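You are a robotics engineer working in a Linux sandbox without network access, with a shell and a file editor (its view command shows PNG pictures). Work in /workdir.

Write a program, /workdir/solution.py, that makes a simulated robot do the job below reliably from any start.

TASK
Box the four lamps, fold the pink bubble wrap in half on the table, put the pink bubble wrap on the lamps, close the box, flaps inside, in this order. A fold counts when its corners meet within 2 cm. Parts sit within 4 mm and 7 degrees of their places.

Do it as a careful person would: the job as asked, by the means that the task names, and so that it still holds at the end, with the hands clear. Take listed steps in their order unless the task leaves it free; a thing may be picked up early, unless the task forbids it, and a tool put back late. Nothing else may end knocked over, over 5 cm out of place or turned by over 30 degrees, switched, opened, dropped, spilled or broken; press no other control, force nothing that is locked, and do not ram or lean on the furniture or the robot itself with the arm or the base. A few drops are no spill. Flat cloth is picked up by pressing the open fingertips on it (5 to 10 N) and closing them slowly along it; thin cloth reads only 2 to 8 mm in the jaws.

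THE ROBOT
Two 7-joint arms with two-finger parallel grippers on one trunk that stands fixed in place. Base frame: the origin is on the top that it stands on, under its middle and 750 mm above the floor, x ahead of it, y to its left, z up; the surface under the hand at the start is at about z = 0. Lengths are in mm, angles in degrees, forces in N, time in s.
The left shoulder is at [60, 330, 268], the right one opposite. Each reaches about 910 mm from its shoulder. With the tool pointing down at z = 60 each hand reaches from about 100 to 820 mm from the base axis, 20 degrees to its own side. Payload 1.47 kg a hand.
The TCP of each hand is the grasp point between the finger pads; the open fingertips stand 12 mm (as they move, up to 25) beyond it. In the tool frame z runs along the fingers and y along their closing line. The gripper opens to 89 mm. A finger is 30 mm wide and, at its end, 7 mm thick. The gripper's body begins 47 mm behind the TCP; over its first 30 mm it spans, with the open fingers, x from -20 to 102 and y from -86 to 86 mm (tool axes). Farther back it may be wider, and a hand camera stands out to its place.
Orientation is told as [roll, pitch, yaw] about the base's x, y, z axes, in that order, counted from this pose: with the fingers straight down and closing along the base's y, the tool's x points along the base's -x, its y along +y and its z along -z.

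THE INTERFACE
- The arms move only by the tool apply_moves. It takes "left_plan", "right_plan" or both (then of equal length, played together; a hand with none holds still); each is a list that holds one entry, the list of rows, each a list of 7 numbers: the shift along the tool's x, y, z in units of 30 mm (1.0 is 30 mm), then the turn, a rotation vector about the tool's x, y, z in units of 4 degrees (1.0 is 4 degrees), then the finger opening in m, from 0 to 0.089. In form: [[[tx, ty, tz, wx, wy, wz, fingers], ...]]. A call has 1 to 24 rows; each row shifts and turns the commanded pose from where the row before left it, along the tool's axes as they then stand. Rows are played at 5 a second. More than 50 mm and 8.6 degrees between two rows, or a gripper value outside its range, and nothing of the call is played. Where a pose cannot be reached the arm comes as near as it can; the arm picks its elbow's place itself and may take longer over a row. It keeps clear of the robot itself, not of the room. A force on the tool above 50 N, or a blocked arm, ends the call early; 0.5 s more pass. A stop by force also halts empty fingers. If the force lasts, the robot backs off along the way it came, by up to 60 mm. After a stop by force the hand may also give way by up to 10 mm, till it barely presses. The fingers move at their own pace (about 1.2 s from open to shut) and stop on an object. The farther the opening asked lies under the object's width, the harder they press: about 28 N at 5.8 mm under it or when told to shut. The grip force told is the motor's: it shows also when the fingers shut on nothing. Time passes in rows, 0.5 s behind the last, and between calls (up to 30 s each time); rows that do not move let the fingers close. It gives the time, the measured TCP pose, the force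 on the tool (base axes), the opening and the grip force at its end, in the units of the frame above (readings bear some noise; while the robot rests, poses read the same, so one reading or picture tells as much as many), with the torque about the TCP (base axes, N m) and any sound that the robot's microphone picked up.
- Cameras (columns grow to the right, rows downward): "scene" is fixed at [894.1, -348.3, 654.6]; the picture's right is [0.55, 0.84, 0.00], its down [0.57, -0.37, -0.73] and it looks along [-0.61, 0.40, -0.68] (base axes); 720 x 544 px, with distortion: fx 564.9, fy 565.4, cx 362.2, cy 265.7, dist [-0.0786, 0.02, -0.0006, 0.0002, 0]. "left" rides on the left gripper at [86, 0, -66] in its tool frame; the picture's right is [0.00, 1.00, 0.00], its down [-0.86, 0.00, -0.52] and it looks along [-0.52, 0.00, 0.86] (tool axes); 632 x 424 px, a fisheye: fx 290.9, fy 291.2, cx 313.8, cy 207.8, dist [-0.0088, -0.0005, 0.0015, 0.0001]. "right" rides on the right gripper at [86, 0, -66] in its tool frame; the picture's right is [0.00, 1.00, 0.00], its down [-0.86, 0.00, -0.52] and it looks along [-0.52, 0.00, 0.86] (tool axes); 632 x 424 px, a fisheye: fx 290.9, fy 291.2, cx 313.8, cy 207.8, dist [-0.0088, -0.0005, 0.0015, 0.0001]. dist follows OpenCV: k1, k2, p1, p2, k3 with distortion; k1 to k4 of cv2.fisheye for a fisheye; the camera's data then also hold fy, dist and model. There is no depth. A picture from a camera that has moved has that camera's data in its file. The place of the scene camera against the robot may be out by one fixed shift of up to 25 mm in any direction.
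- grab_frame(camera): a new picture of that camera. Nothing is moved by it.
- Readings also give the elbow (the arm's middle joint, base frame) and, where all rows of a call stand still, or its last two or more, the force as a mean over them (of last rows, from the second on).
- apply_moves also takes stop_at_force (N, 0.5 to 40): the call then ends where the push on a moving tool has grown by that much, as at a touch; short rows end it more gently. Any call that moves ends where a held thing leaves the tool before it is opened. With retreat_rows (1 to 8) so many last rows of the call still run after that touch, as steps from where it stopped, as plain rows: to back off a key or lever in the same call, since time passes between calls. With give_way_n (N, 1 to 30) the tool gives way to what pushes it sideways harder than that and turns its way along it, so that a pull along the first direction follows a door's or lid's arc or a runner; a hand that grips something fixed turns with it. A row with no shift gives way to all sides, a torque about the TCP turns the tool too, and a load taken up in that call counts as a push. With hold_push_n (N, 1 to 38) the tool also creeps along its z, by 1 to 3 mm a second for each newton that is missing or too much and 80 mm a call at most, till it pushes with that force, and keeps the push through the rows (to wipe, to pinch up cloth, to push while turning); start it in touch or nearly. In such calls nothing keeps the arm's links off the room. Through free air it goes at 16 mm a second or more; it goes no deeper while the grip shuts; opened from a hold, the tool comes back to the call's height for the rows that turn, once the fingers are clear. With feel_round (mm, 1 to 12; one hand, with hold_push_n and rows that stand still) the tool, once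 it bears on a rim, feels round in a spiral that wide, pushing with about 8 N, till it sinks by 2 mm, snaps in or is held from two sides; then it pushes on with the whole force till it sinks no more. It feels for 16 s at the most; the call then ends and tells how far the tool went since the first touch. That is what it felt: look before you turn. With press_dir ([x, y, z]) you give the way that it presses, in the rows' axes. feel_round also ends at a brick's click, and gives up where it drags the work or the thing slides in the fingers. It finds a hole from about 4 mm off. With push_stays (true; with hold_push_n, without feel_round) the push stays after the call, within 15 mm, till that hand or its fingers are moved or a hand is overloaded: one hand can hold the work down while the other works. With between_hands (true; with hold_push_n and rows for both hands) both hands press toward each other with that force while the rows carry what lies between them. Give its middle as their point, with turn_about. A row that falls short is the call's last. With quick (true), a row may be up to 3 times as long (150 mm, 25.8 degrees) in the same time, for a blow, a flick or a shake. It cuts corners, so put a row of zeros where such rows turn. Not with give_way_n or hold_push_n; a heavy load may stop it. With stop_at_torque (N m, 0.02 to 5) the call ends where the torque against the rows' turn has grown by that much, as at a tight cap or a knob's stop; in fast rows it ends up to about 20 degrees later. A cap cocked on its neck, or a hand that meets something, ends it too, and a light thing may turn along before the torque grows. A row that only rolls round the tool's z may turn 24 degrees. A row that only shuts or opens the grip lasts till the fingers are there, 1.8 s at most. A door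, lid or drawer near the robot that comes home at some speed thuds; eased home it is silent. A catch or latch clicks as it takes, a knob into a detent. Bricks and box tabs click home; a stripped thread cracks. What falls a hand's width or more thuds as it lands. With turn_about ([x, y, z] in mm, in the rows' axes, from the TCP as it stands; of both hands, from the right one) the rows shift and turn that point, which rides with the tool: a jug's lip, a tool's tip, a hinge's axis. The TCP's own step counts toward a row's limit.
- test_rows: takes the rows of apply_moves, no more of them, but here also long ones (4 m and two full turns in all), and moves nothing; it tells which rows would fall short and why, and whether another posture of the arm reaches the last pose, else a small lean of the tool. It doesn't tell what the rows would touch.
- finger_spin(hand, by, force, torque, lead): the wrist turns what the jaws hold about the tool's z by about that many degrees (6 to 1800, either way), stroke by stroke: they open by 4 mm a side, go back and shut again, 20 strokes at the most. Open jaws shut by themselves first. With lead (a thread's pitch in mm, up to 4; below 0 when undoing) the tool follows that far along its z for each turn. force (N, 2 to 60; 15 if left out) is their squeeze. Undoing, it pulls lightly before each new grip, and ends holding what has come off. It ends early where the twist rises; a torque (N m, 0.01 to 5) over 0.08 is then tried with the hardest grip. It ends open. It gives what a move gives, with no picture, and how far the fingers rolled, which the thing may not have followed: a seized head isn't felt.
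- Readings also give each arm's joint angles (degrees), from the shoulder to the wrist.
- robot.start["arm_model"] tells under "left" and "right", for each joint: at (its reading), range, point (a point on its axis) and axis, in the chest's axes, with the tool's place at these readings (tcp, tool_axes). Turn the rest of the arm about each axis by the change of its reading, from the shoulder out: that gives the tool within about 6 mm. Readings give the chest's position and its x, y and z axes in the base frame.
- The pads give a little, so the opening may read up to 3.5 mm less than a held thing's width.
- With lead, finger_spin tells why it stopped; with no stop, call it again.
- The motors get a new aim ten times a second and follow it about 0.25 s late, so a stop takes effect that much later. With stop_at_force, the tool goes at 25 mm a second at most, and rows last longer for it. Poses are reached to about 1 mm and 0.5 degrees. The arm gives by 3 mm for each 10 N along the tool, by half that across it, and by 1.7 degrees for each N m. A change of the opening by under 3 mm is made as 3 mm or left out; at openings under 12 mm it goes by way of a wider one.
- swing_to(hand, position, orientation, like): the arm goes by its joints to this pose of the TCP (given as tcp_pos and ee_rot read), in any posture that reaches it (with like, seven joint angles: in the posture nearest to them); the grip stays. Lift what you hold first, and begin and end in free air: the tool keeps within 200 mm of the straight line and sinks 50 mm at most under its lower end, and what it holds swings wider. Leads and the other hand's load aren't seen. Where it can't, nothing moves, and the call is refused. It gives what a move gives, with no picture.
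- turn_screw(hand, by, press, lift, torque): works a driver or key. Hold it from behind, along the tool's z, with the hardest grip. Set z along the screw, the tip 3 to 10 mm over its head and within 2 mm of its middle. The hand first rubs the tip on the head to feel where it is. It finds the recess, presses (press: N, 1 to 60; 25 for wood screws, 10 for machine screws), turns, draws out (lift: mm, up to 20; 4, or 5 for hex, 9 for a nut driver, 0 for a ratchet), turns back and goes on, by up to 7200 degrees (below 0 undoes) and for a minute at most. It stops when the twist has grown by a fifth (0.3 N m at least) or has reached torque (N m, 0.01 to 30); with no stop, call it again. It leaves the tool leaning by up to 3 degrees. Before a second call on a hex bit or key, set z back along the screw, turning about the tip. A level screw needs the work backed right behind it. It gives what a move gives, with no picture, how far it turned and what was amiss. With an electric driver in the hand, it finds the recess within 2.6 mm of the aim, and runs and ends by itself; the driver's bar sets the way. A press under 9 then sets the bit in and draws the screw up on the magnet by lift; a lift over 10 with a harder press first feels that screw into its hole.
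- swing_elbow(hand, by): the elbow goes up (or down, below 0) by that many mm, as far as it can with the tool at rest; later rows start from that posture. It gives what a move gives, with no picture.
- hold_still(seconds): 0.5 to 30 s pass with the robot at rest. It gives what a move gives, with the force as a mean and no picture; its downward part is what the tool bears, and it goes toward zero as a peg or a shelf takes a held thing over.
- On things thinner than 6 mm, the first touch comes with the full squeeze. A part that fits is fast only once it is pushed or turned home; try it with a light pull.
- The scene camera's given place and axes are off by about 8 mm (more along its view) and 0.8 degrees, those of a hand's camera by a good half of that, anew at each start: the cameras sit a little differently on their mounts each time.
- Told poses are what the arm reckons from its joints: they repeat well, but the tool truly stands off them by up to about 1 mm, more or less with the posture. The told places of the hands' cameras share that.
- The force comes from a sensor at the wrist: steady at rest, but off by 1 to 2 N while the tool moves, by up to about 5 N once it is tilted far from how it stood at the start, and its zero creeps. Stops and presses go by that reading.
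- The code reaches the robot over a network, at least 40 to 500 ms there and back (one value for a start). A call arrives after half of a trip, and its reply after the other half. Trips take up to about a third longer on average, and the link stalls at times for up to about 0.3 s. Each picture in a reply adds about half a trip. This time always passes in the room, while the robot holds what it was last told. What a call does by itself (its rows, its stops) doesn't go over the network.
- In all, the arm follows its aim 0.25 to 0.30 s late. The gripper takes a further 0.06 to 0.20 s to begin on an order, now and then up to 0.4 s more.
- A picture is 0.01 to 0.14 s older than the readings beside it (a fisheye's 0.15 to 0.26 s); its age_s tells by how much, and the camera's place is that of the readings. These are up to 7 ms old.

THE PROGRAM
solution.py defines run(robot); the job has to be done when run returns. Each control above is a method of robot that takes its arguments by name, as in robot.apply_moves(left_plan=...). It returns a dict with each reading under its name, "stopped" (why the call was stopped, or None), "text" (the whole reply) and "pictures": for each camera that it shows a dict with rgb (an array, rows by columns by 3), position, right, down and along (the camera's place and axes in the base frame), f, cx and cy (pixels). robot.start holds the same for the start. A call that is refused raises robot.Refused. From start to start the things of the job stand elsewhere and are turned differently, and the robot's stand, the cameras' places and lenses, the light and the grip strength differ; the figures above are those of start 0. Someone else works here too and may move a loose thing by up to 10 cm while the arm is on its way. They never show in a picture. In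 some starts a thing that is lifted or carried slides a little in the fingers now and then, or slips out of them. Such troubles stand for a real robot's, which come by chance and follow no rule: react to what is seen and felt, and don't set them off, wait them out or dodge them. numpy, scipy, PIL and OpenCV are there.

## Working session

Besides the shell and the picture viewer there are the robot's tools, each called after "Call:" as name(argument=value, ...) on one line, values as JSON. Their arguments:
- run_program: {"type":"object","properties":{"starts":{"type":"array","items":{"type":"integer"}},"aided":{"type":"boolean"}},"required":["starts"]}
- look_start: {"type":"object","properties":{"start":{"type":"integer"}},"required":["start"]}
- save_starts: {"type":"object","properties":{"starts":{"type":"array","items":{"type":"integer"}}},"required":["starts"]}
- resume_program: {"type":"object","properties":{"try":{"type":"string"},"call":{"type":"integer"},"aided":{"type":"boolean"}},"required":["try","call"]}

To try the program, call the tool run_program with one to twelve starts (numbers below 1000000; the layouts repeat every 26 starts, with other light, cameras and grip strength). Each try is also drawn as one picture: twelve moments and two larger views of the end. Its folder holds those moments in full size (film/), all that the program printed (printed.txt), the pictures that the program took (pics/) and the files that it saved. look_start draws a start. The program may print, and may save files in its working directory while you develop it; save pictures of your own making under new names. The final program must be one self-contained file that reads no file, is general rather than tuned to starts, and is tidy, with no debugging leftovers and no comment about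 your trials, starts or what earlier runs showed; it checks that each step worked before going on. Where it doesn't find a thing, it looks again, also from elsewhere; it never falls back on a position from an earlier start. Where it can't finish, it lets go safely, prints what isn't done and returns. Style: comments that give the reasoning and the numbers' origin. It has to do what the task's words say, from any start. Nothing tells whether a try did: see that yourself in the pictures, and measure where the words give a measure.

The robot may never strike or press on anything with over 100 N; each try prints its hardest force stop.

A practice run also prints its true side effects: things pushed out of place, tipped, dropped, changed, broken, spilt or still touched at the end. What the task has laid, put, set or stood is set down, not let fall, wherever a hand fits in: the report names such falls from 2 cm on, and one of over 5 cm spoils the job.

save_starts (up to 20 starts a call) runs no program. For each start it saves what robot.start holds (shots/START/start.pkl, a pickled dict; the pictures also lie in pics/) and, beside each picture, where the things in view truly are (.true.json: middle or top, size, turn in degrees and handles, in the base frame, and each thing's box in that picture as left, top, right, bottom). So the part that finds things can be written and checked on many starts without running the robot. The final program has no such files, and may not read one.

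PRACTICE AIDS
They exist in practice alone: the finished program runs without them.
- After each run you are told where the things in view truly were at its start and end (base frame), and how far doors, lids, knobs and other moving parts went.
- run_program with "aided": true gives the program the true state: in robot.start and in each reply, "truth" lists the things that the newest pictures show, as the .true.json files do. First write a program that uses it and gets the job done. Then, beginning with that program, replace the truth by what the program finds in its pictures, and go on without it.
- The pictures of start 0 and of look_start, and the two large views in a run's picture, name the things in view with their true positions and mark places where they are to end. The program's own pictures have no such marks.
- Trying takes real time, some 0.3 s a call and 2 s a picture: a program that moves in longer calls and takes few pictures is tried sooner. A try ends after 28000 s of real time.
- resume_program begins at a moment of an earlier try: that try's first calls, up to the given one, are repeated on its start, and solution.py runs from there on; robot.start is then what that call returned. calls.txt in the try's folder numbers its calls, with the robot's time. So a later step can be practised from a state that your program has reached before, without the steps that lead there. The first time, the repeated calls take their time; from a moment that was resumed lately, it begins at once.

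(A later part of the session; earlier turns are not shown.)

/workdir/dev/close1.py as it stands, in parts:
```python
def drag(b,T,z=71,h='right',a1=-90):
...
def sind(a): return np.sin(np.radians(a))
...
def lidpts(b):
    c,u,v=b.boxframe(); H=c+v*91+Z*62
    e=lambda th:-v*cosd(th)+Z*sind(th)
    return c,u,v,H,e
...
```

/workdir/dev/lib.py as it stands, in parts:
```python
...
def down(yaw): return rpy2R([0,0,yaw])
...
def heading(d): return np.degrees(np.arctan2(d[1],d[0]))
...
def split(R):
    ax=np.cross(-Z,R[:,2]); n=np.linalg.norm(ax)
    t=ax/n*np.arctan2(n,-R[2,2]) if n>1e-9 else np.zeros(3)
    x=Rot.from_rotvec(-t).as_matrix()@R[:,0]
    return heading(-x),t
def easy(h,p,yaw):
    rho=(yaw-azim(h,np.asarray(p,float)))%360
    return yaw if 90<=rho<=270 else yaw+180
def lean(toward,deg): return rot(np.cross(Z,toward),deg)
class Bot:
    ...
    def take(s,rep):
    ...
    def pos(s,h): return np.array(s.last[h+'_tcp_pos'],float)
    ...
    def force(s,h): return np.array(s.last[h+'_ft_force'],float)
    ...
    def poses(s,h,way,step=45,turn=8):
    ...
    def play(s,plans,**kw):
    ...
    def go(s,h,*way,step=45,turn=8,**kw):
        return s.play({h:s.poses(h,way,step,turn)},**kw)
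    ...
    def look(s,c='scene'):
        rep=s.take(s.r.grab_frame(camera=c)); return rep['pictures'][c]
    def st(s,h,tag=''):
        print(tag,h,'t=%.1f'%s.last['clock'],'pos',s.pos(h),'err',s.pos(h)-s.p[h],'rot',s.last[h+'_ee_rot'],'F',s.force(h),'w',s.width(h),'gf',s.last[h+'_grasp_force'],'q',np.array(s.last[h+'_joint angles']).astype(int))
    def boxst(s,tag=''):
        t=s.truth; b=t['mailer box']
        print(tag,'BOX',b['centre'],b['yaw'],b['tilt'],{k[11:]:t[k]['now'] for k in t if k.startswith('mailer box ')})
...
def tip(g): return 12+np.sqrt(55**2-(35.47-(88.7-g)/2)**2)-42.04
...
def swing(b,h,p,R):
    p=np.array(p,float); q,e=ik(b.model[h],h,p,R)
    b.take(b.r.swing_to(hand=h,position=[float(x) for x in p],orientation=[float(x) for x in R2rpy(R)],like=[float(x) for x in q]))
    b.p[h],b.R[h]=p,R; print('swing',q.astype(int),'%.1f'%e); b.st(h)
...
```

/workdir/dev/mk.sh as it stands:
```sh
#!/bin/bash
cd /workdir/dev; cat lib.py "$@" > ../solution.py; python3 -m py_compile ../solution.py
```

Call:
resume_program(try="runs/015_start12", call=72, aided=true)

```text
start 12: the program crashed; ended at 173 s after 9 calls; force stops 0; side effects: box lid is still touched; picture: runs/016_start12/film.png
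truly, at the start (base frame, mm): mailer box middle [466.0, -271.0, 30.0], turned 76.0 degrees; long wrapped lamp middle [325.0, 148.0, 21.0], turned -92.0 degrees; short wrapped lamp middle [341.0, 75.0, 21.0], turned -95.0 degrees; long wrapped lamp middle [318.0, 11.0, 21.0], turned -89.0 degrees; long wrapped lamp middle [225.0, -91.0, 21.0], turned -67.0 degrees; pink bubble wrap middle [540.0, 15.0, 2.0], its own corners [[458.0, 170.0, 2.0], [457.0, -140.0, 3.0], [622.0, -140.0, 2.0], [623.0, 170.0, 2.0]], 100% lying open; table top [350.0, -50.0, 0.0], turned -90.0 degrees; lamps top [466.0, -271.0, 45.0], turned 76.0 degrees; mailer box right flap middle [497.0, -142.0, 76.0], turned to 152.1 degrees (shut 0.0, open 180.0); mailer box lid middle [292.0, -226.0, 60.0], turned to 180.9 degrees (shut 0.0, open 180.0); white weighing tray middle [295.0, 258.0, 13.0], turned -90.0 degrees; mailer box left flap middle [430.0, -403.0, 58.0], turned to 180.1 degrees (shut 0.0, open 180.0); mailer box tuck flap middle [201.0, -204.0, 74.0], turned to 68.0 degrees (shut 90.0, open 0.0); marker pen middle [460.0, 370.0, 9.0], turned -70.0 degrees; green pass sticker middle [350.0, 358.0, 1.0], turned -70.0 degrees; green pass sticker middle [300.0, 355.0, 1.0], turned -80.0 degrees
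truly, at the end (base frame, mm): mailer box middle [280.0, -137.0, 30.0], turned -88.0 degrees; long wrapped lamp middle [285.0, -209.0, 24.0], turned -86.0 degrees; short wrapped lamp middle [282.0, -119.0, 24.0], turned -90.0 degrees; long wrapped lamp middle [284.0, -166.0, 24.0], turned -89.0 degrees; pink bubble wrap middle [568.0, 24.0, 2.0], its own corners [[455.0, 159.0, 2.0], [519.0, -144.0, 3.0], [680.0, -111.0, 2.0], [617.0, 193.0, 2.0]], 100% lying open; table top [350.0, -50.0, 0.0], turned -90.0 degrees; lamps top [280.0, -137.0, 45.0], turned -88.0 degrees; mailer box tuck flap middle [343.0, -134.0, 240.0], turned to 75.8 degrees (shut 90.0, open 0.0); mailer box lid middle [365.0, -134.0, 150.0], turned to 85.7 degrees (shut 0.0, open 180.0); mailer box left flap middle [281.0, -65.0, 82.0], turned to 39.8 degrees (shut 0.0, open 180.0); mailer box right flap middle [285.0, -208.0, 82.0], turned to 39.6 degrees (shut 0.0, open 180.0); parcel scale tare button middle [238.0, 491.0, 19.0], slid to -0.0 (shut 0.0, open 2.0); parcel scale middle [345.0, 565.0, 9.0], turned -90.0 degrees; green pass sticker middle [350.0, 358.0, 1.0], turned -70.0 degrees; green pass sticker middle [300.0, 355.0, 1.0], turned -80.0 degrees; sticker sheet middle [300.0, 355.0, 0.0], turned -86.0 degrees
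truly, parts that move: mailer box right flap turns from 0 (shut) to 180 (open) degrees: 152.1 at the start, 38.3 to 152.1 on the way, 39.6 at the end; mailer box lid turns from 0 (shut) to 180 (open) degrees: 180.9 at the start, 85.7 to 188.8 on the way, 85.7 at the end; mailer box left flap turns from 0 (shut) to 180 (open) degrees: 180.1 at the start, 38.2 to 180.1 on the way, 39.8 at the end; mailer box tuck flap turns from 90 (shut) to 0 (open) degrees: 68 at the start, 68 to 95 on the way, 75.8 at the end; parcel scale tare button slides from 0 (shut) to 2 (open) mm: -0 at the start, -0 to -0 on the way, -0 at the end
 BOX [391.0, -137.0, 30.0] -89.0 0 {'lid': 145.6, 'left flap': 39.7, 'right flap': 39.5, 'tuck flap': 76.0}
swing [ 24   0   0  99   0  79 -65] 0.0
 right t=163.5 pos [ 499.4 -129.7  330.4] err [-0.6  0.3  0.4] rot [0.1, -0.1, -89.9] F [-0.1 -0.1 -0.2] w 30.0 gf 0.1 q [ 33   0  -9  99   0  80 -65]
behind BOX [374.0, -137.0, 30.0] -89.0 0 {'lid': 157.6, 'left flap': 39.8, 'right flap': 39.6, 'tuck flap': 94.1}
 right t=165.6 pos [ 641.8 -132.2  124. ] err [ 0.1  0.4 -0.4] rot [-0.1, -0.1, -89.3] F [ 0.6  0.  -0.1] w 0.0 gf 21.7 q [ 25  34  -8  87   5  59 -75]
lid 100 BOX [373.0, -137.0, 30.0] -89.0 0 {'lid': 103.8, 'left flap': 39.9, 'right flap': 39.7, 'tuck flap': 75.9}
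[0.1 0.3 0. ]
lid 85 BOX [373.0, -137.0, 30.0] -89.0 0 {'lid': 89.3, 'left flap': 39.9, 'right flap': 39.7, 'tuck flap': 75.9}
[-0.1  0.1 -0.1]
lid 75 BOX [355.0, -138.0, 30.0] -89.0 0 {'lid': 86.2, 'left flap': 40.0, 'right flap': 39.7, 'tuck flap': 75.9}
[ 1.6 -0.2  0.9]
lid 60 BOX [313.0, -138.0, 30.0] -89.0 0 {'lid': 86.2, 'left flap': 39.9, 'right flap': 39.7, 'tuck flap': 75.9}
[ 0.2 -0.2  0.9]
SHORT right t=172.6 pos [ 375.1 -133.8  219.1] err [11.8  3.7 25.4] rot [1.0, 1.1, -89.2] F [13.5 -1.1 37.8] w 0.0 gf 22.0 q [ 37 -19  -4 138  -1  59 -57]
Traceback (most recent call last):
  File "solution.py", line 249, in run
    at=push_lid(b,'right',[100,85,75,60,40,25,15]); b.look()
  File "solution.py", line 244, in push_lid
    b.go(h,*[(at(t),) for t in np.linspace(t0,t1,int(abs(t1-t0)/8)+2)[1:]],step=25); b.boxst('lid %d'%t1); print(b.force(h)); t0=t1
    ~~~~^^^^^^^^^^^^^^^^^^^^^^^^^^^^^^^^^^^^^^^^^^^^^^^^^^^^^^^^^^^^^^^^^^^^^^^^^^^
  File "solution.py", line 83, in go
    return s.play({h:s.poses(h,way,step,turn)},**kw)
           ~~~~~~^^^^^^^^^^^^^^^^^^^^^^^^^^^^^^^^^^^
  File "solution.py", line 74, in play
    if e>8 and not rep['stopped'] and 'hold_push_n' not in kw: s.st(h,'SHORT'); raise RuntimeError('short')
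                                                                                ^^^^^^^^^^^^^^^^^^^^^^^^^^^
RuntimeError: short
```

```bash
cd /workdir; cat >> dev/close1.py <<'EOF'
def shut(b,hold=45,ll=40,push=-83,r=158):
    c,u,v,H,e=lidpts(b); t=b.truth
    # right: flaps
    RR=lean(-v,hold)@down(easy('right',c-v*200,heading(v)))
    low=lambda R,g: (R[:,2]*tip(g)+R[:,0]*15*np.sign(-R[2,0]))   # lowest corner of the fingertip from the TCP
    lead=lambda R,g: (R[:,2]*tip(g)+R[:,0]*15*np.sign(R[2,0]))
    g=80; q=c-v*72-low(RR,g)
    RL=lean(v,ll)@down(easy('left',H+v*280,heading(u)))
    def at(th):
        n=-e(th-90)
        sup=7*abs(n@RL[:,1])+max(0,n@RL[:,2])*(176-r)/max(0.3,abs(e(th)@RL[:,2]))
        return H+e(th)*r+n*(sup+1.5)-RL[:,2]*tip(0)
    p=at(192)
    swing(b,'right',q+Z*190,RR); swing(b,'left',p+v*45+Z*170,RL)
    b.play({'right':b.poses('right',[(q+Z*115,None,g)]),'left':b.poses('left',[(p+v*45+Z*60,None,0),(p+v*45,),(p,)])}); b.boxst('ready')
    b.go('right',(q+Z*68,),step=12); b.go('right',(q+Z*54,),step=3,stop_at_force=3); b.boxst('held'); b.st('right')
    t0=192
    for t1 in (130,70,35):
        b.go('left',*[(at(t),) for t in np.linspace(t0,t1,int(abs(t1-t0)/8)+2)[1:]],step=25); b.boxst('lid %d'%t1); print(b.force('left'),b.force('right')); t0=t1
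    b.look()
    b.go('right',(b.p['right']+Z*6,),(b.p['right']+Z*8-v*60,),step=15); b.boxst('let go')
    c,u,v,H,e=lidpts(b)
    b.go('left',*[(at(t),) for t in (28,20,14,11.5)]); b.boxst('lid 11'); print(b.force('left'))
    q=c+Z*76-lead(RR,g)
    b.go('right',(q-v*110,),(q+v*push,),step=4); b.boxst('pushed'); b.st('right'); b.look('right')
    b.go('left',*[(at(t),) for t in (10,8.5,7,6)]); b.boxst('lid 6'); print(b.force('left'))
    b.go('right',(q-v*130,),step=15); b.boxst('away')
    b.go('left',(at(-2),),step=3,stop_at_force=8); b.boxst('lid 0'); b.st('left'); print(b.rep['text'][-300:])
    b.go('left',(b.p['left']+Z*80,),step=20); b.boxst('free'); b.look('right'); b.look()
EOF
cat > dev/e10.py <<'EOF'
def run(robot):
    b=Bot(robot); b.look(); b.look('right'); b.boxst()
    swing(b,'right',[320,-130,250],down(180))
    drag(b,(380,-150),a1=0); b.look()
    shut(b)
    b.take(robot.hold_still(seconds=5)); b.boxst('end')
EOF
dev/mk.sh steps.py close1.py e10.py
```

```text
(no output)
```

Call:
resume_program(try="runs/015_start12", call=63, aided=true)

```text
start 12: the program ran to its end; ended at 190 s after 29 calls; force stops 1, the hardest at 50 N; side effects: none; picture: runs/017_start12/film.png
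truly, at the start (base frame, mm): mailer box middle [466.0, -271.0, 30.0], turned 76.0 degrees; long wrapped lamp middle [325.0, 148.0, 21.0], turned -92.0 degrees; short wrapped lamp middle [341.0, 75.0, 21.0], turned -95.0 degrees; long wrapped lamp middle [318.0, 11.0, 21.0], turned -89.0 degrees; long wrapped lamp middle [225.0, -91.0, 21.0], turned -67.0 degrees; pink bubble wrap middle [540.0, 15.0, 2.0], its own corners [[458.0, 170.0, 2.0], [457.0, -140.0, 3.0], [622.0, -140.0, 2.0], [623.0, 170.0, 2.0]], 100% lying open; table top [350.0, -50.0, 0.0], turned -90.0 degrees; lamps top [466.0, -271.0, 45.0], turned 76.0 degrees; mailer box right flap middle [497.0, -142.0, 76.0], turned to 152.1 degrees (shut 0.0, open 180.0); mailer box lid middle [292.0, -226.0, 60.0], turned to 180.9 degrees (shut 0.0, open 180.0); white weighing tray middle [295.0, 258.0, 13.0], turned -90.0 degrees; mailer box left flap middle [430.0, -403.0, 58.0], turned to 180.1 degrees (shut 0.0, open 180.0); mailer box tuck flap middle [201.0, -204.0, 74.0], turned to 68.0 degrees (shut 90.0, open 0.0); marker pen middle [460.0, 370.0, 9.0], turned -70.0 degrees; green pass sticker middle [350.0, 358.0, 1.0], turned -70.0 degrees; green pass sticker middle [300.0, 355.0, 1.0], turned -80.0 degrees
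truly, at the end (base frame, mm): mailer box middle [378.0, -164.0, 30.0], turned -1.0 degrees; long wrapped lamp middle [450.0, -164.0, 24.0], turned 1.0 degrees; short wrapped lamp middle [360.0, -160.0, 24.0], turned -3.0 degrees; long wrapped lamp middle [408.0, -163.0, 24.0], turned -2.0 degrees; long wrapped lamp middle [306.0, -160.0, 24.0], turned 2.0 degrees; pink bubble wrap middle [571.0, 16.0, 2.0], its own corners [[454.0, 147.0, 2.0], [528.0, -154.0, 3.0], [689.0, -114.0, 2.0], [614.0, 187.0, 2.0]], 100% lying open; table top [350.0, -50.0, 0.0], turned -90.0 degrees; lamps top [378.0, -164.0, 45.0], turned -1.0 degrees; mailer box right flap middle [446.0, -163.0, 77.0], turned to 29.6 degrees (shut 0.0, open 180.0); mailer box left flap middle [310.0, -161.0, 77.0], turned to 29.8 degrees (shut 0.0, open 180.0); mailer box lid middle [382.0, 13.0, 38.0], turned to 195.0 degrees (shut 0.0, open 180.0); blue bin middle [399.0, -632.0, 65.0], turned -96.0 degrees; small bubble wrap sheet middle [407.0, -632.0, 10.0], its own corners [[272.0, -531.0, 10.0], [254.0, -702.0, 10.0], [542.0, -733.0, 10.0], [560.0, -562.0, 10.0]], 100% lying open; large bubble wrap sheet middle [411.0, -634.0, 24.0], its own corners [[285.0, -523.0, 43.0], [255.0, -714.0, 37.0], [549.0, -744.0, 39.0], [559.0, -552.0, 39.0]], 89% lying open; small bubble wrap sheet middle [399.0, -633.0, 5.0], its own corners [[262.0, -535.0, 5.0], [247.0, -706.0, 6.0], [536.0, -732.0, 5.0], [551.0, -561.0, 5.0]], 100% lying open; small bubble wrap sheet middle [417.0, -634.0, 15.0], its own corners [[281.0, -535.0, 15.0], [265.0, -706.0, 15.0], [553.0, -734.0, 14.0], [570.0, -562.0, 15.0]], 100% lying open
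truly, parts that move: mailer box right flap turns from 0 (shut) to 180 (open) degrees: 152.1 at the start, 0.5 to 152.1 on the way, 29.6 at the end; mailer box lid turns from 0 (shut) to 180 (open) degrees: 180.9 at the start, 180.9 to 195 on the way, 195 at the end; mailer box left flap turns from 0 (shut) to 180 (open) degrees: 180.1 at the start, -0 to 180.1 on the way, 29.8 at the end; mailer box tuck flap turns from 90 (shut) to 0 (open) degrees: 68 at the start, 6.6 to 69.4 on the way, 12 at the end; parcel scale tare button slides from 0 (shut) to 2 (open) mm: -0 at the start, -0 to -0 on the way, -0 at the end
q [ 10 -19   0 151  52  53 -24]
   stopped: stopped in row 6 (left hand): the force on the tool passed its limit at 50 N (the readings are from after the stop); the
ready BOX [378.0, -164.0, 30.0] -1.0 0 {'right flap': 39.1, 'left flap': 38.0, 'lid': 194.6, 'tuck flap': 6.6}
held BOX [378.0, -164.0, 30.0] -1.0 0 {'right flap': 0.5, 'left flap': -0.0, 'lid': 194.8, 'tuck flap': 8.6}
 right t=164.6 pos [ 381.  -222.4   80.1] err [0. 0. 0.] rot [0.1, -45.0, 89.8] F [-0.2  0.1  0.9] w 80.0 gf 0.1 q [ -5  -1   0 152  61  53  36]
lid 130 BOX [378.0, -164.0, 30.0] -1.0 0 {'right flap': 0.6, 'left flap': -0.0, 'lid': 195.0, 'tuck flap': 11.9}
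[ 0.4 -0.3  0. ] [ 0.  -0.1  0.8]
lid 70 BOX [378.0, -164.0, 30.0] -1.0 0 {'right flap': 0.7, 'left flap': -0.0, 'lid': 195.0, 'tuck flap': 12.0}
[ 0.3 -0.3  0.1] [-0.2  0.   0.8]
lid 35 BOX [378.0, -164.0, 30.0] -1.0 0 {'right flap': 0.6, 'left flap': -0.0, 'lid': 195.0, 'tuck flap': 12.0}
[ 0.3 -0.1  0. ] [-0.4  0.1  0.6]
let go BOX [378.0, -164.0, 30.0] -1.0 0 {'right flap': 29.6, 'left flap': 29.8, 'lid': 195.0, 'tuck flap': 12.0}
lid 11 BOX [378.0, -164.0, 30.0] -1.0 0 {'right flap': 29.6, 'left flap': 29.8, 'lid': 195.0, 'tuck flap': 12.0}
[ 0.4 -0.1 -0.4]
pushed BOX [378.0, -164.0, 30.0] -1.0 0 {'right flap': 29.6, 'left flap': 29.8, 'lid': 195.0, 'tuck flap': 12.0}
 right t=177.8 pos [ 376.8 -268.8   76.2] err [ 0.2 -0.4 -0. ] rot [0.0, -45.0, 89.8] F [ 0.   0.6 -0.2] w 80.0 gf 0.1 q [ -9   0  -4 151  55  57  33]
lid 6 BOX [378.0, -164.0, 30.0] -1.0 0 {'right flap': 29.6, 'left flap': 29.8, 'lid': 195.0, 'tuck flap': 12.0}
[ 0.4 -0.3  0. ]
away BOX [378.0, -164.0, 30.0] -1.0 0 {'right flap': 29.6, 'left flap': 29.8, 'lid': 195.0, 'tuck flap': 12.0}
lid 0 BOX [378.0, -164.0, 30.0] -1.0 0 {'right flap': 29.6, 'left flap': 29.8, 'lid': 195.0, 'tuck flap': 12.0}
 left t=183.0 pos [ 377.3 -215.3   81.1] err [ 0.5  0.2 -0.1] rot [40.0, -0.2, 179.8] F [ 0.5 -0.2  0. ] w 0.0 gf 0.0 q [ 32  33  30 113  58   8  -2]

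right_joint angles: [-13.8, 2.5, -8.8, 148.5, 48.8, 61.1, 30.7]
right_elbow: [121.0, -353.1, 558.8]
left joints allow a turn about the tool's z of: [270.0, -190.0]
chest position: [-0.1, 0.0, 268.2]
chest axes: [[1.0, 0.0, 0.0], [0.0, 1.0, 0.0], [0.0, 0.0, 1.0]]
stops so far: 1, the hardest at 50 N
free BOX [378.0, -164.0, 30.0] -1.0 0 {'right flap': 29.6, 'left flap': 29.8, 'lid': 195.0, 'tuck flap': 12.0}
end BOX [378.0, -164.0, 30.0] -1.0 0 {'right flap': 29.6, 'left flap': 29.8, 'lid': 195.0, 'tuck flap': 12.0}
```

```bash
cd /workdir; head -12 runs/017_start12/printed.txt | cut -c1-250; tail -32 runs/017_start12/calls.txt | tr '\n' ';'
```

```text
 BOX [402.0, -132.0, 30.0] -89.0 0 {'right flap': 38.3, 'left flap': 38.2, 'lid': 186.8}
swing [ 37 -28   0 140   0  68  37] 0.0
 right t=144.2 pos [ 319.7 -129.8  250.5] err [-0.3  0.2  0.5] rot [0.0, 0.1, -179.9] F [ 0.2  0.  -0.2] w 0.0 gf 22.7 q [ 38 -28   0 140   0  68  37]
wall right t=148.9 pos [ 311.4 -133.6   71.3] err [-0.6 -0.   0.3] rot [0.2, 0.1, 91.0] F [-0.2 -0.2 -0.1] w 3.2 gf 24.9 q [ 18 -11  21 158   7  33 121]
dragged BOX [381.0, -150.0, 30.0] 0.0 0 {'right flap': 38.8, 'left flap': 39.0, 'lid': 187.2}
 box [ 381. -150.] 0 [('170', 72, 0, 24, 2, 0), ('134', -18, 0, 24, -2, 0), ('171', 29, 1, 24, -1, 0), ('158', -72, 0, 24, 3, 0)]
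swing [ -8 -21   0 148  48  69  57] 0.0
 right t=157.5 pos [ 381.3 -222.5  211.3] err [ 0.3 -0.3 -0.1] rot [-0.1, -45.2, 89.9] F [-0.2  0.2  0.2] w 24.0 gf 0.1 q [ -7 -21   0 149  48  69  57]
swing [ 10 -19   0 151  52  52 -24] 0.0
 left t=159.7 pos [381.  148.  179.6] err [ 0.  -0.1 -0.3] rot [40.0, -0.1, 179.9] F [ 0.3 -0.2 -0.1] w 0.0 gf 22.7 q [ 10 -19   0 151  52  53 -24]
   stopped: stopped in row 6 (left hand): the force on the tool passed its limit at 50 N (the readings are from after the stop); the
ready BOX [378.0, -164.0, 30.0] -1.0 0 {'right flap': 39.1, 'left flap': 38.0, 'lid': 194.6, 'tuck flap': 6.6}
61 138.9 s apply_moves;62 139.0 s grab_frame;63 142.1 s apply_moves;64 142.2 s grab_frame;65 142.3 s grab_frame;66 144.2 s swing_to;67 147.7 s apply_moves;68 148.9 s apply_moves;69 153.0 s apply_moves;70 154.2 s apply_moves;71 155.5 s apply_moves;72 155.6 s grab_frame;73 157.5 s swing_to;74 159.7 s swing_to;75 161.5 s apply_moves;76 162.9 s apply_moves;77 164.6 s apply_moves;78 167.4 s apply_moves;79 169.7 s apply_moves;80 171.3 s apply_moves;81 171.4 s grab_frame;82 173.3 s apply_moves;83 174.7 s apply_moves;84 177.8 s apply_moves;85 177.8 s grab_frame;86 179.3 s apply_moves;87 180.8 s apply_moves;88 183.0 s apply_moves;89 184.6 s apply_moves;90 184.7 s grab_frame;91 184.8 s grab_frame;92 190.4 s hold_still;
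```

View /workdir/runs/017_start12/film.png

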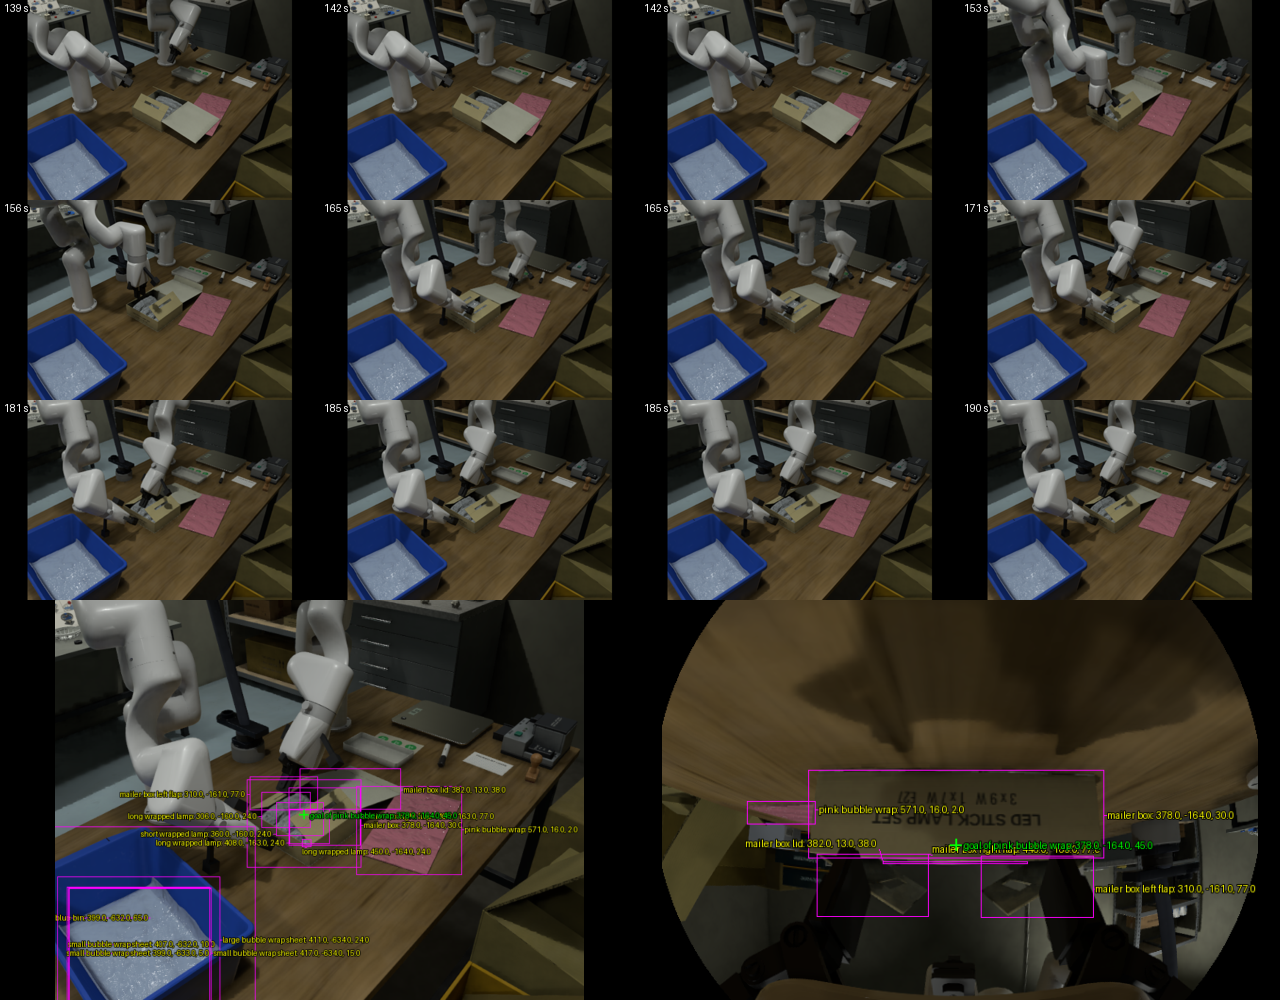

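```bash
cd /workdir; python3 - <<'EOF'
s=open('dev/close1.py').read()
a=s.index("    def at(th):\n        n=-e(th-90)\n        sup=7*abs(n@RL"); b=s.index("    swing(b,'right',q+Z*190,RR)")
s=s[:a]+"""    zt=RL[:,2]; nr=-e(90+ll-90)
    def at(th):
        n=-e(th-90)
        if th>90+ll:
            t=H+e(th)*176+nr*10; t=t+zt*min(176-r,(t[2]-8)/-zt[2])
        else: t=H+e(th)*r+n*(7*abs(n@RL[:,1])+1.5)
        return t-zt*tip(0)
    p=at(195)
"""+s[b:]
s=s.replace("swing(b,'left',p+v*45+Z*170,RL)","swing(b,'left',p+v*60+Z*170,RL)").replace("[(p+v*45+Z*60,None,0),(p+v*45,),(p,)]","[(p+v*25-zt*100,None,0),(p+v*25,None,0,5),(p,None,0,2)]").replace("t0=192\n","t0=195\n").replace("r=158","r=153")
open('dev/close1.py','w').write(s)
EOF
cat > dev/e10.py <<'EOF'
def run(robot):
    b=Bot(robot); b.look(); b.look('right'); b.boxst()
    shut(b)
    b.take(robot.hold_still(seconds=5)); b.boxst('end')
EOF
sed -i "s/; print(b.rep\['text'\]\[-300:\])/; print([l for l in b.rep['text'].split(chr(10)) if 'sound' in l or 'click' in l])/" dev/close1.py
dev/mk.sh steps.py close1.py e10.py
```

```text
(no output)
```

Call:
resume_program(try="runs/017_start12", call=72, aided=true)

```text
start 12: the program ran to its end; ended at 191 s after 22 calls; force stops 0; side effects: none; picture: runs/018_start12/film.png
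truly, at the start (base frame, mm): mailer box middle [466.0, -271.0, 30.0], turned 76.0 degrees; long wrapped lamp middle [325.0, 148.0, 21.0], turned -92.0 degrees; short wrapped lamp middle [341.0, 75.0, 21.0], turned -95.0 degrees; long wrapped lamp middle [318.0, 11.0, 21.0], turned -89.0 degrees; long wrapped lamp middle [225.0, -91.0, 21.0], turned -67.0 degrees; pink bubble wrap middle [540.0, 15.0, 2.0], its own corners [[458.0, 170.0, 2.0], [457.0, -140.0, 3.0], [622.0, -140.0, 2.0], [623.0, 170.0, 2.0]], 100% lying open; table top [350.0, -50.0, 0.0], turned -90.0 degrees; lamps top [466.0, -271.0, 45.0], turned 76.0 degrees; mailer box right flap middle [497.0, -142.0, 76.0], turned to 152.1 degrees (shut 0.0, open 180.0); mailer box lid middle [292.0, -226.0, 60.0], turned to 180.9 degrees (shut 0.0, open 180.0); white weighing tray middle [295.0, 258.0, 13.0], turned -90.0 degrees; mailer box left flap middle [430.0, -403.0, 58.0], turned to 180.1 degrees (shut 0.0, open 180.0); mailer box tuck flap middle [201.0, -204.0, 74.0], turned to 68.0 degrees (shut 90.0, open 0.0); marker pen middle [460.0, 370.0, 9.0], turned -70.0 degrees; green pass sticker middle [350.0, 358.0, 1.0], turned -70.0 degrees; green pass sticker middle [300.0, 355.0, 1.0], turned -80.0 degrees
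truly, at the end (base frame, mm): mailer box middle [380.0, -153.0, 30.0], turned 0.0 degrees; long wrapped lamp middle [453.0, -153.0, 24.0], turned 2.0 degrees; short wrapped lamp middle [363.0, -154.0, 24.0], turned -2.0 degrees; long wrapped lamp middle [410.0, -153.0, 24.0], turned -1.0 degrees; long wrapped lamp middle [309.0, -154.0, 24.0], turned 4.0 degrees; pink bubble wrap middle [568.0, 24.0, 2.0], its own corners [[455.0, 159.0, 2.0], [520.0, -144.0, 3.0], [681.0, -110.0, 2.0], [617.0, 193.0, 2.0]], 100% lying open; table top [350.0, -50.0, 0.0], turned -90.0 degrees; lamps top [380.0, -153.0, 45.0], turned 0.0 degrees; mailer box tuck flap middle [380.0, -230.0, 127.0], turned to 77.2 degrees (shut 90.0, open 0.0); mailer box lid middle [380.0, -142.0, 101.0], turned to 26.1 degrees (shut 0.0, open 180.0); mailer box left flap middle [318.0, -151.0, 60.0], turned to 2.4 degrees (shut 0.0, open 180.0); mailer box right flap middle [443.0, -150.0, 60.0], turned to 2.4 degrees (shut 0.0, open 180.0); blue bin middle [399.0, -632.0, 65.0], turned -96.0 degrees; small bubble wrap sheet middle [407.0, -632.0, 10.0], its own corners [[272.0, -531.0, 10.0], [254.0, -702.0, 10.0], [542.0, -733.0, 10.0], [560.0, -562.0, 10.0]], 100% lying open; large bubble wrap sheet middle [411.0, -634.0, 24.0], its own corners [[285.0, -523.0, 43.0], [255.0, -714.0, 37.0], [549.0, -744.0, 39.0], [559.0, -552.0, 39.0]], 89% lying open; small bubble wrap sheet middle [399.0, -633.0, 5.0], its own corners [[262.0, -535.0, 5.0], [247.0, -706.0, 6.0], [536.0, -732.0, 5.0], [551.0, -561.0, 5.0]], 100% lying open
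truly, parts that move: mailer box right flap turns from 0 (shut) to 180 (open) degrees: 152.1 at the start, 0.4 to 152.1 on the way, 2.4 at the end; mailer box lid turns from 0 (shut) to 180 (open) degrees: 180.9 at the start, -0 to 187.3 on the way, 26.1 at the end; mailer box left flap turns from 0 (shut) to 180 (open) degrees: 180.1 at the start, -0 to 180.1 on the way, 2.4 at the end; mailer box tuck flap turns from 90 (shut) to 0 (open) degrees: 68 at the start, 68 to 95 on the way, 77.2 at the end; parcel scale tare button slides from 0 (shut) to 2 (open) mm: -0 at the start, -0 to -0 on the way, -0 at the end
 BOX [381.0, -150.0, 30.0] 0.0 0 {'left flap': 39.0, 'right flap': 38.8, 'lid': 187.2}
swing [ -8 -21   0 148  48  69  57] 0.0
 right t=157.7 pos [ 380.8 -222.5  211.7] err [-0.2 -0.3  0.3] rot [0.0, -44.9, 89.8] F [0.1 0.1 0. ] w 24.0 gf 0.1 q [ -8 -22   0 149  48  69  57]
swing [  1 -22   0 150  47  61 -26] 0.0
 left t=159.9 pos [380.9 192.5 196.6] err [-0.1 -0.   0. ] rot [39.9, 0.0, 180.0] F [ 0.2 -0.2  0.1] w 0.0 gf 22.5 q [  1 -22   0 150  46  60 -26]
ready BOX [381.0, -150.0, 30.0] 0.0 0 {'left flap': 39.0, 'right flap': 38.8, 'lid': 187.2, 'tuck flap': 70.4}
held BOX [381.0, -150.0, 30.0] 0.0 0 {'left flap': -0.0, 'right flap': 0.4, 'lid': 187.3, 'tuck flap': 70.4}
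 right t=165.7 pos [ 381.  -222.3   80.1] err [0. 0. 0.] rot [0.1, -45.1, 90.0] F [ 0.1 -0.1  1.4] w 80.4 gf 0.3 q [ -5  -1   0 152  61  53  36]
lid 130 BOX [380.0, -154.0, 30.0] 0.0 0 {'left flap': -0.0, 'right flap': 0.5, 'lid': 128.8, 'tuck flap': 72.6}
[ 0.6  0.  -0.2] [ 0.2 -0.1  1.3]
lid 70 BOX [380.0, -154.0, 30.0] 0.0 0 {'left flap': -0.0, 'right flap': 0.6, 'lid': 72.0, 'tuck flap': 72.6}
[ 0.2 -0.1  0. ] [-0.1  0.7  0.7]
lid 35 BOX [380.0, -154.0, 30.0] 0.0 0 {'left flap': -0.0, 'right flap': 0.6, 'lid': 36.4, 'tuck flap': 72.6}
[0.5 0.  0. ] [0.1 0.5 0.6]
let go BOX [380.0, -154.0, 30.0] 0.0 0 {'left flap': 3.0, 'right flap': 3.0, 'lid': 36.5, 'tuck flap': 72.7}
lid 11 BOX [380.0, -154.0, 30.0] 0.0 0 {'left flap': 1.6, 'right flap': 1.6, 'lid': 12.4, 'tuck flap': 72.7}
[ 0.4 -0.2  0.4]
pushed BOX [380.0, -153.0, 30.0] 0.0 0 {'left flap': 1.6, 'right flap': 1.6, 'lid': 12.4, 'tuck flap': 95.0}
 right t=178.5 pos [ 380.1 -259.7   76.5] err [ 0.1 -1.3  0.3] rot [0.0, -45.1, 90.1] F [ 0.5 -1.5 -0.3] w 80.0 gf 0.2 q [ -9   0  -3 151  56  56  33]
lid 6 BOX [380.0, -153.0, 30.0] 0.0 0 {'left flap': 1.3, 'right flap': 1.3, 'lid': 7.0, 'tuck flap': 95.0}
[ 0.4 -0.3  0.7]
away BOX [380.0, -153.0, 30.0] 0.0 0 {'left flap': 1.3, 'right flap': 1.3, 'lid': 6.9, 'tuck flap': 91.8}
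lid 0 BOX [380.0, -153.0, 30.0] 0.0 0 {'left flap': 1.0, 'right flap': 1.0, 'lid': -0.0, 'tuck flap': 87.1}
 left t=183.6 pos [ 380.4 -201.1   84.2] err [ 0.4 -0.6  2.8] rot [40.2, 0.1, -179.9] F [0.  1.6 4. ] w 0.0 gf 22.5 q [ 28  31  33 115  59   7  -4]
[]
free BOX [380.0, -153.0, 30.0] 0.0 0 {'left flap': 2.4, 'right flap': 2.4, 'lid': 26.1, 'tuck flap': 77.2}
end BOX [380.0, -153.0, 30.0] 0.0 0 {'left flap': 2.4, 'right flap': 2.4, 'lid': 26.1, 'tuck flap': 77.2}
```

```bash
cd /workdir; tail -14 runs/018_start12/calls.txt | tr '\n' ';'; cat > dev/e11.py <<'EOF'
def snd(b): print({k:v for k,v in b.rep.items() if 'sound' in k or 'heard' in k},[l for l in b.rep['text'].split('\n') if 'sound' in l or 'click' in l or 'heard' in l])
def run(robot):
    b=Bot(robot); b.look(); b.look('right'); b.boxst(); h='left'; b.g[h]=0
    def probe(tag):
        p=b.p[h].copy(); b.go(h,(p+Z*16,),step=3); b.boxst(tag); b.st(h); 
        b.go(h,(p-Z*3,),step=3,stop_at_force=5); snd(b)
    b.go(h,(b.p[h]+Z*6,),(b.p[h]+Z*6-np.array([0,16,0]),))
    b.go(h,(b.p[h]-Z*20,),step=2,stop_at_force=25); b.st(h,'press'); snd(b); b.boxst()
    b.go(h,(b.p[h]+Z*5,),step=2)
    probe('after 25N')
    for t in (10,20,30,30):
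        b.take(robot.hold_still(seconds=t)); snd(b); probe('after %d s'%t)
    b.go(h,(b.p[h]+Z*80,),step=20); b.boxst('free')
    b.take(robot.hold_still(seconds=20)); b.boxst('end')
EOF
dev/mk.sh steps.py close1.py e11.py
```

```text
81 170.5 s apply_moves;82 172.1 s apply_moves;83 172.2 s grab_frame;84 174.1 s apply_moves;85 175.7 s apply_moves;86 178.5 s apply_moves;87 178.6 s grab_frame;88 180.1 s apply_moves;89 181.5 s apply_moves;90 183.6 s apply_moves;91 185.0 s apply_moves;92 185.1 s grab_frame;93 185.2 s grab_frame;94 190.8 s hold_still;
```

Call:
resume_program(try="runs/018_start12", call=90, aided=true)

```text
start 12: the program ran to its end; ended at 324 s after 21 calls; force stops 0; side effects: none; picture: runs/019_start12/film.png
truly, at the start (base frame, mm): mailer box middle [466.0, -271.0, 30.0], turned 76.0 degrees; long wrapped lamp middle [325.0, 148.0, 21.0], turned -92.0 degrees; short wrapped lamp middle [341.0, 75.0, 21.0], turned -95.0 degrees; long wrapped lamp middle [318.0, 11.0, 21.0], turned -89.0 degrees; long wrapped lamp middle [225.0, -91.0, 21.0], turned -67.0 degrees; pink bubble wrap middle [540.0, 15.0, 2.0], its own corners [[458.0, 170.0, 2.0], [457.0, -140.0, 3.0], [622.0, -140.0, 2.0], [623.0, 170.0, 2.0]], 100% lying open; table top [350.0, -50.0, 0.0], turned -90.0 degrees; lamps top [466.0, -271.0, 45.0], turned 76.0 degrees; mailer box right flap middle [497.0, -142.0, 76.0], turned to 152.1 degrees (shut 0.0, open 180.0); mailer box lid middle [292.0, -226.0, 60.0], turned to 180.9 degrees (shut 0.0, open 180.0); white weighing tray middle [295.0, 258.0, 13.0], turned -90.0 degrees; mailer box left flap middle [430.0, -403.0, 58.0], turned to 180.1 degrees (shut 0.0, open 180.0); mailer box tuck flap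 middle [201.0, -204.0, 74.0], turned to 68.0 degrees (shut 90.0, open 0.0); marker pen middle [460.0, 370.0, 9.0], turned -70.0 degrees; green pass sticker middle [350.0, 358.0, 1.0], turned -70.0 degrees; green pass sticker middle [300.0, 355.0, 1.0], turned -80.0 degrees
truly, at the end (base frame, mm): mailer box middle [381.0, -154.0, 30.0], turned 0.0 degrees; long wrapped lamp middle [454.0, -154.0, 24.0], turned 2.0 degrees; short wrapped lamp middle [363.0, -155.0, 24.0], turned -2.0 degrees; long wrapped lamp middle [411.0, -154.0, 24.0], turned -1.0 degrees; long wrapped lamp middle [309.0, -155.0, 24.0], turned 4.0 degrees; pink bubble wrap middle [568.0, 24.0, 2.0], its own corners [[455.0, 159.0, 2.0], [520.0, -144.0, 3.0], [681.0, -110.0, 2.0], [617.0, 193.0, 2.0]], 100% lying open; table top [350.0, -50.0, 0.0], turned -90.0 degrees; mailer box tuck flap middle [381.0, -238.0, 106.0], turned to 76.8 degrees (shut 90.0, open 0.0); mailer box lid middle [381.0, -147.0, 91.0], turned to 19.3 degrees (shut 0.0, open 180.0); mailer box left flap middle [318.0, -152.0, 60.0], turned to 2.0 degrees (shut 0.0, open 180.0); mailer box right flap middle [444.0, -152.0, 60.0], turned to 2.0 degrees (shut 0.0, open 180.0); blue bin middle [399.0, -632.0, 65.0], turned -96.0 degrees; small bubble wrap sheet middle [407.0, -632.0, 10.0], its own corners [[272.0, -531.0, 10.0], [254.0, -702.0, 10.0], [542.0, -733.0, 10.0], [560.0, -562.0, 10.0]], 100% lying open; large bubble wrap sheet middle [411.0, -634.0, 24.0], its own corners [[285.0, -523.0, 43.0], [255.0, -714.0, 37.0], [549.0, -744.0, 39.0], [559.0, -552.0, 39.0]], 89% lying open; small bubble wrap sheet middle [399.0, -633.0, 5.0], its own corners [[262.0, -535.0, 5.0], [247.0, -706.0, 6.0], [536.0, -732.0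, 5.0], [551.0, -561.0, 5.0]], 100% lying open; small bubble wrap sheet middle [417.0, -634.0, 15.0], its own corners [[281.0, -535.0, 15.0], [265.0, -706.0, 15.0], [553.0, -734.0, 14.0], [570.0, -562.0, 15.0]], 100% lying open
truly, parts that move: mailer box right flap turns from 0 (shut) to 180 (open) degrees: 152.1 at the start, 0.4 to 152.1 on the way, 2 at the end; mailer box lid turns from 0 (shut) to 180 (open) degrees: 180.9 at the start, -0 to 187.3 on the way, 19.3 at the end; mailer box left flap turns from 0 (shut) to 180 (open) degrees: 180.1 at the start, -0 to 180.1 on the way, 2 at the end; mailer box tuck flap turns from 90 (shut) to 0 (open) degrees: 68 at the start, 68 to 95 on the way, 76.8 at the end; parcel scale tare button slides from 0 (shut) to 2 (open) mm: -0 at the start, -0 to -0 on the way, -0 at the end
 BOX [380.0, -153.0, 30.0] 0.0 0 {'tuck flap': 87.1, 'lid': -0.0, 'right flap': 1.0, 'left flap': 1.0}
press left t=187.8 pos [ 380.3 -217.3   84.3] err [0. 0. 0.] rot [40.4, 0.1, 180.0] F [0.1 0.6 2.3] w 0.0 gf 22.5 q [ 30  33  31 113  56   7  -1]
{} []
 BOX [381.0, -154.0, 30.0] 0.0 0 {'tuck flap': 87.1, 'lid': -0.0, 'right flap': 1.0, 'left flap': 1.0}
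after 25N BOX [381.0, -154.0, 30.0] 0.0 0 {'tuck flap': 91.7, 'lid': 6.6, 'right flap': 1.3, 'left flap': 1.0}
 left t=190.9 pos [ 380.1 -217.4  103.6] err [-0.2 -0.1 -1.7] rot [40.3, 0.1, 179.9] F [ 0.3 -0.2  0.1] w 0.0 gf 22.8 q [ 32  30  29 113  55   9   1]
{} []
{} []
after 10 s BOX [381.0, -154.0, 30.0] 0.0 0 {'tuck flap': 91.3, 'lid': 5.5, 'right flap': 1.3, 'left flap': 1.0}
 left t=205.4 pos [ 379.6 -217.4  100.5] err [-0.7 -0.1 -1.8] rot [40.3, 0.1, 179.9] F [ 0.5 -0.1  0.1] w 0.0 gf 22.5 q [ 31  30  30 113  55   9   1]
{'heard': 'thud'} ['heard: thud']
{} []
after 20 s BOX [381.0, -154.0, 30.0] 0.0 0 {'tuck flap': 91.1, 'lid': 5.3, 'right flap': 1.3, 'left flap': 1.0}
 left t=230.4 pos [ 379.5 -216.9   99.8] err [-0.9 -0.2 -0.7] rot [40.3, 0.1, 179.9] F [ 0.4 -0.3  0.2] w 0.0 gf 22.5 q [ 31  30  30 113  55   9   1]
{'heard': 'thud'} ['heard: thud']
{} []
after 30 s BOX [381.0, -154.0, 30.0] 0.0 0 {'tuck flap': 91.1, 'lid': 5.3, 'right flap': 1.3, 'left flap': 1.0}
 left t=265.1 pos [ 379.8 -216.5   99.7] err [ 0.2  0.4 -0.7] rot [40.3, 0.1, 179.9] F [ 0.3 -0.3  0.1] w 0.0 gf 22.5 q [ 31  30  30 113  55   9   1]
{} []
{} []
after 30 s BOX [381.0, -154.0, 30.0] 0.0 0 {'tuck flap': 91.1, 'lid': 5.3, 'right flap': 1.3, 'left flap': 1.0}
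 left t=299.9 pos [ 379.5 -217.    99.7] err [-0.2 -0.4 -0.6] rot [40.3, 0.1, 179.9] F [ 0.2 -0.6  0. ] w 0.0 gf 23.0 q [ 31  30  30 113  55   9   1]
{} []
free BOX [381.0, -154.0, 30.0] 0.0 0 {'tuck flap': 76.8, 'lid': 19.3, 'right flap': 2.0, 'left flap': 1.0}
end BOX [381.0, -154.0, 30.0] 0.0 0 {'tuck flap': 76.8, 'lid': 19.3, 'right flap': 2.0, 'left flap': 1.0}
```

```bash
cd /workdir; cat > dev/e11.py <<'EOF'
def run(robot):
    b=Bot(robot); b.look(); b.look('right'); b.boxst(); h='left'; b.g[h]=0
    c,u,v,H,e=lidpts(b)
    b.go('right',(b.p['right']-v*60+Z*80,))
    def at(uu,vv,z,ln=0):
        R=lean(v,ln)@down(180); return (c+u*uu+v*vv+Z*(z+7*sind(ln))-R[:,2]*tip(0),R)
    b.go(h,*[at(0,-62,66,a) for a in (40,32,24,16,8,0)]); b.boxst('upright')
    def push(uu,vv,F=36,n=12):
        b.go(h,at(uu,vv,66),step=20); b.go(h,at(uu,vv,58),step=2,stop_at_force=4)
        b.go(h,(None,None,0,n),hold_push_n=F); print('push',uu,vv,b.force(h),b.pos(h),b.rep.get('heard'))
        b.go(h,at(uu,vv,66),step=4)
    def probe(tag,uu=0,vv=-70):
        b.go(h,at(uu,vv,66),step=20); b.go(h,at(uu,vv,79),step=4); b.boxst(tag); print(b.rep.get('heard')); b.go(h,at(uu,vv,66),step=4)
    push(0,-84); probe('middle')
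    push(85,-84); push(-85,-84); probe('corners')
    push(0,0,25); probe('centre')
    b.go(h,at(0,0,65),at(-80,60,64),step=20); b.boxst('slid'); push(-80,86,25); b.go(h,at(-80,86,62)); b.go(h,(b.p[h]+u*160,),step=8,hold_push_n=15); b.boxst('creased')
    b.go(h,(b.p[h]+Z*80,),step=20); b.boxst('free'); b.look()
EOF
dev/mk.sh steps.py close1.py e11.py
```

```text
(no output)
```

Call:
resume_program(try="runs/018_start12", call=90, aided=true)

```text
start 12: the program crashed; ended at 196 s after 10 calls; force stops 0; side effects: box lid is still touched; picture: runs/020_start12/film.png
truly, at the start (base frame, mm): mailer box middle [466.0, -271.0, 30.0], turned 76.0 degrees; long wrapped lamp middle [325.0, 148.0, 21.0], turned -92.0 degrees; short wrapped lamp middle [341.0, 75.0, 21.0], turned -95.0 degrees; long wrapped lamp middle [318.0, 11.0, 21.0], turned -89.0 degrees; long wrapped lamp middle [225.0, -91.0, 21.0], turned -67.0 degrees; pink bubble wrap middle [540.0, 15.0, 2.0], its own corners [[458.0, 170.0, 2.0], [457.0, -140.0, 3.0], [622.0, -140.0, 2.0], [623.0, 170.0, 2.0]], 100% lying open; table top [350.0, -50.0, 0.0], turned -90.0 degrees; lamps top [466.0, -271.0, 45.0], turned 76.0 degrees; mailer box right flap middle [497.0, -142.0, 76.0], turned to 152.1 degrees (shut 0.0, open 180.0); mailer box lid middle [292.0, -226.0, 60.0], turned to 180.9 degrees (shut 0.0, open 180.0); white weighing tray middle [295.0, 258.0, 13.0], turned -90.0 degrees; mailer box left flap middle [430.0, -403.0, 58.0], turned to 180.1 degrees (shut 0.0, open 180.0); mailer box tuck flap middle [201.0, -204.0, 74.0], turned to 68.0 degrees (shut 90.0, open 0.0); marker pen middle [460.0, 370.0, 9.0], turned -70.0 degrees; green pass sticker middle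 [350.0, 358.0, 1.0], turned -70.0 degrees; green pass sticker middle [300.0, 355.0, 1.0], turned -80.0 degrees
truly, at the end (base frame, mm): mailer box middle [381.0, -136.0, 30.0], turned 0.0 degrees; pink bubble wrap middle [568.0, 24.0, 2.0], its own corners [[455.0, 159.0, 2.0], [520.0, -144.0, 3.0], [681.0, -110.0, 2.0], [617.0, 193.0, 2.0]], 100% lying open; table top [350.0, -50.0, 0.0], turned -90.0 degrees; lamps top [381.0, -136.0, 45.0], turned 0.0 degrees; mailer box tuck flap middle [380.0, -222.0, 46.0], turned to 87.1 degrees (shut 90.0, open 0.0); mailer box lid middle [381.0, -134.0, 61.0], turned to -0.0 degrees (shut 0.0, open 180.0); mailer box right flap middle [443.0, -134.0, 59.0], turned to 1.0 degrees (shut 0.0, open 180.0); blue bin middle [399.0, -632.0, 65.0], turned -96.0 degrees; large bubble wrap sheet middle [411.0, -634.0, 24.0], its own corners [[285.0, -523.0, 43.0], [255.0, -714.0, 37.0], [549.0, -744.0, 39.0], [559.0, -552.0, 39.0]], 89% lying open; small bubble wrap sheet middle [407.0, -632.0, 10.0], its own corners [[272.0, -531.0, 10.0], [254.0, -702.0, 10.0], [542.0, -733.0, 10.0], [560.0, -562.0, 10.0]], 100% lying open; small bubble wrap sheet middle [417.0, -634.0, 15.0], its own corners [[281.0, -535.0, 15.0], [265.0, -706.0, 15.0], [553.0, -734.0, 14.0], [570.0, -562.0, 15.0]], 100% lying open; small bubble wrap sheet middle [399.0, -633.0, 5.0], its own corners [[262.0, -535.0, 5.0], [247.0, -706.0, 6.0], [536.0, -732.0, 5.0], [551.0, -561.0, 5.0]], 100% lying open
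truly, parts that move: mailer box right flap turns from 0 (shut) to 180 (open) degrees: 152.1 at the start, 0.9 to 152.1 on the way, 1 at the end; mailer box lid turns from 0 (shut) to 180 (open) degrees: 180.9 at the start, -0 to 180.9 on the way, -0 at the end; mailer box left flap turns from 0 (shut) to 180 (open) degrees: 180.1 at the start, 180.1 to 180.1 on the way, 180.1 at the end; mailer box tuck flap turns from 90 (shut) to 0 (open) degrees: 68 at the start, 68 to 87.4 on the way, 87.1 at the end
 BOX [380.0, -153.0, 30.0] 0.0 0 {'tuck flap': 87.1, 'lid': -0.0, 'right flap': 1.0}
upright BOX [380.0, -153.0, 30.0] 0.0 0 {'tuck flap': 87.4, 'lid': 0.3, 'right flap': 1.0}
push 0 -84 [-5.4  3.4 36. ] [ 381.1 -246.3   86.6] None
SHORT left t=195.8 pos [ 379.7 -221.    86.5] err [ -0.3   2.  -16.7] rot [-0.3, 0.1, 179.8] F [ 0.9 -6.1 13.6] w 0.0 gf 21.5 q [66 41 -8 81  6 57 56]
Traceback (most recent call last):
  File "solution.py", line 291, in run
    push(0,-84); probe('middle')
                 ~~~~~^^^^^^^^^^
  File "solution.py", line 290, in probe
    b.go(h,at(uu,vv,66),step=20); b.go(h,at(uu,vv,79),step=4); b.boxst(tag); print(b.rep.get('heard')); b.go(h,at(uu,vv,66),step=4)
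                                  ~~~~^^^^^^^^^^^^^^^^^^^^^^^
  File "solution.py", line 83, in go
    return s.play({h:s.poses(h,way,step,turn)},**kw)
           ~~~~~~^^^^^^^^^^^^^^^^^^^^^^^^^^^^^^^^^^^
  File "solution.py", line 74, in play
    if e>8 and not rep['stopped'] and 'hold_push_n' not in kw: s.st(h,'SHORT'); raise RuntimeError('short')
                                                                                ^^^^^^^^^^^^^^^^^^^^^^^^^^^
RuntimeError: short
```

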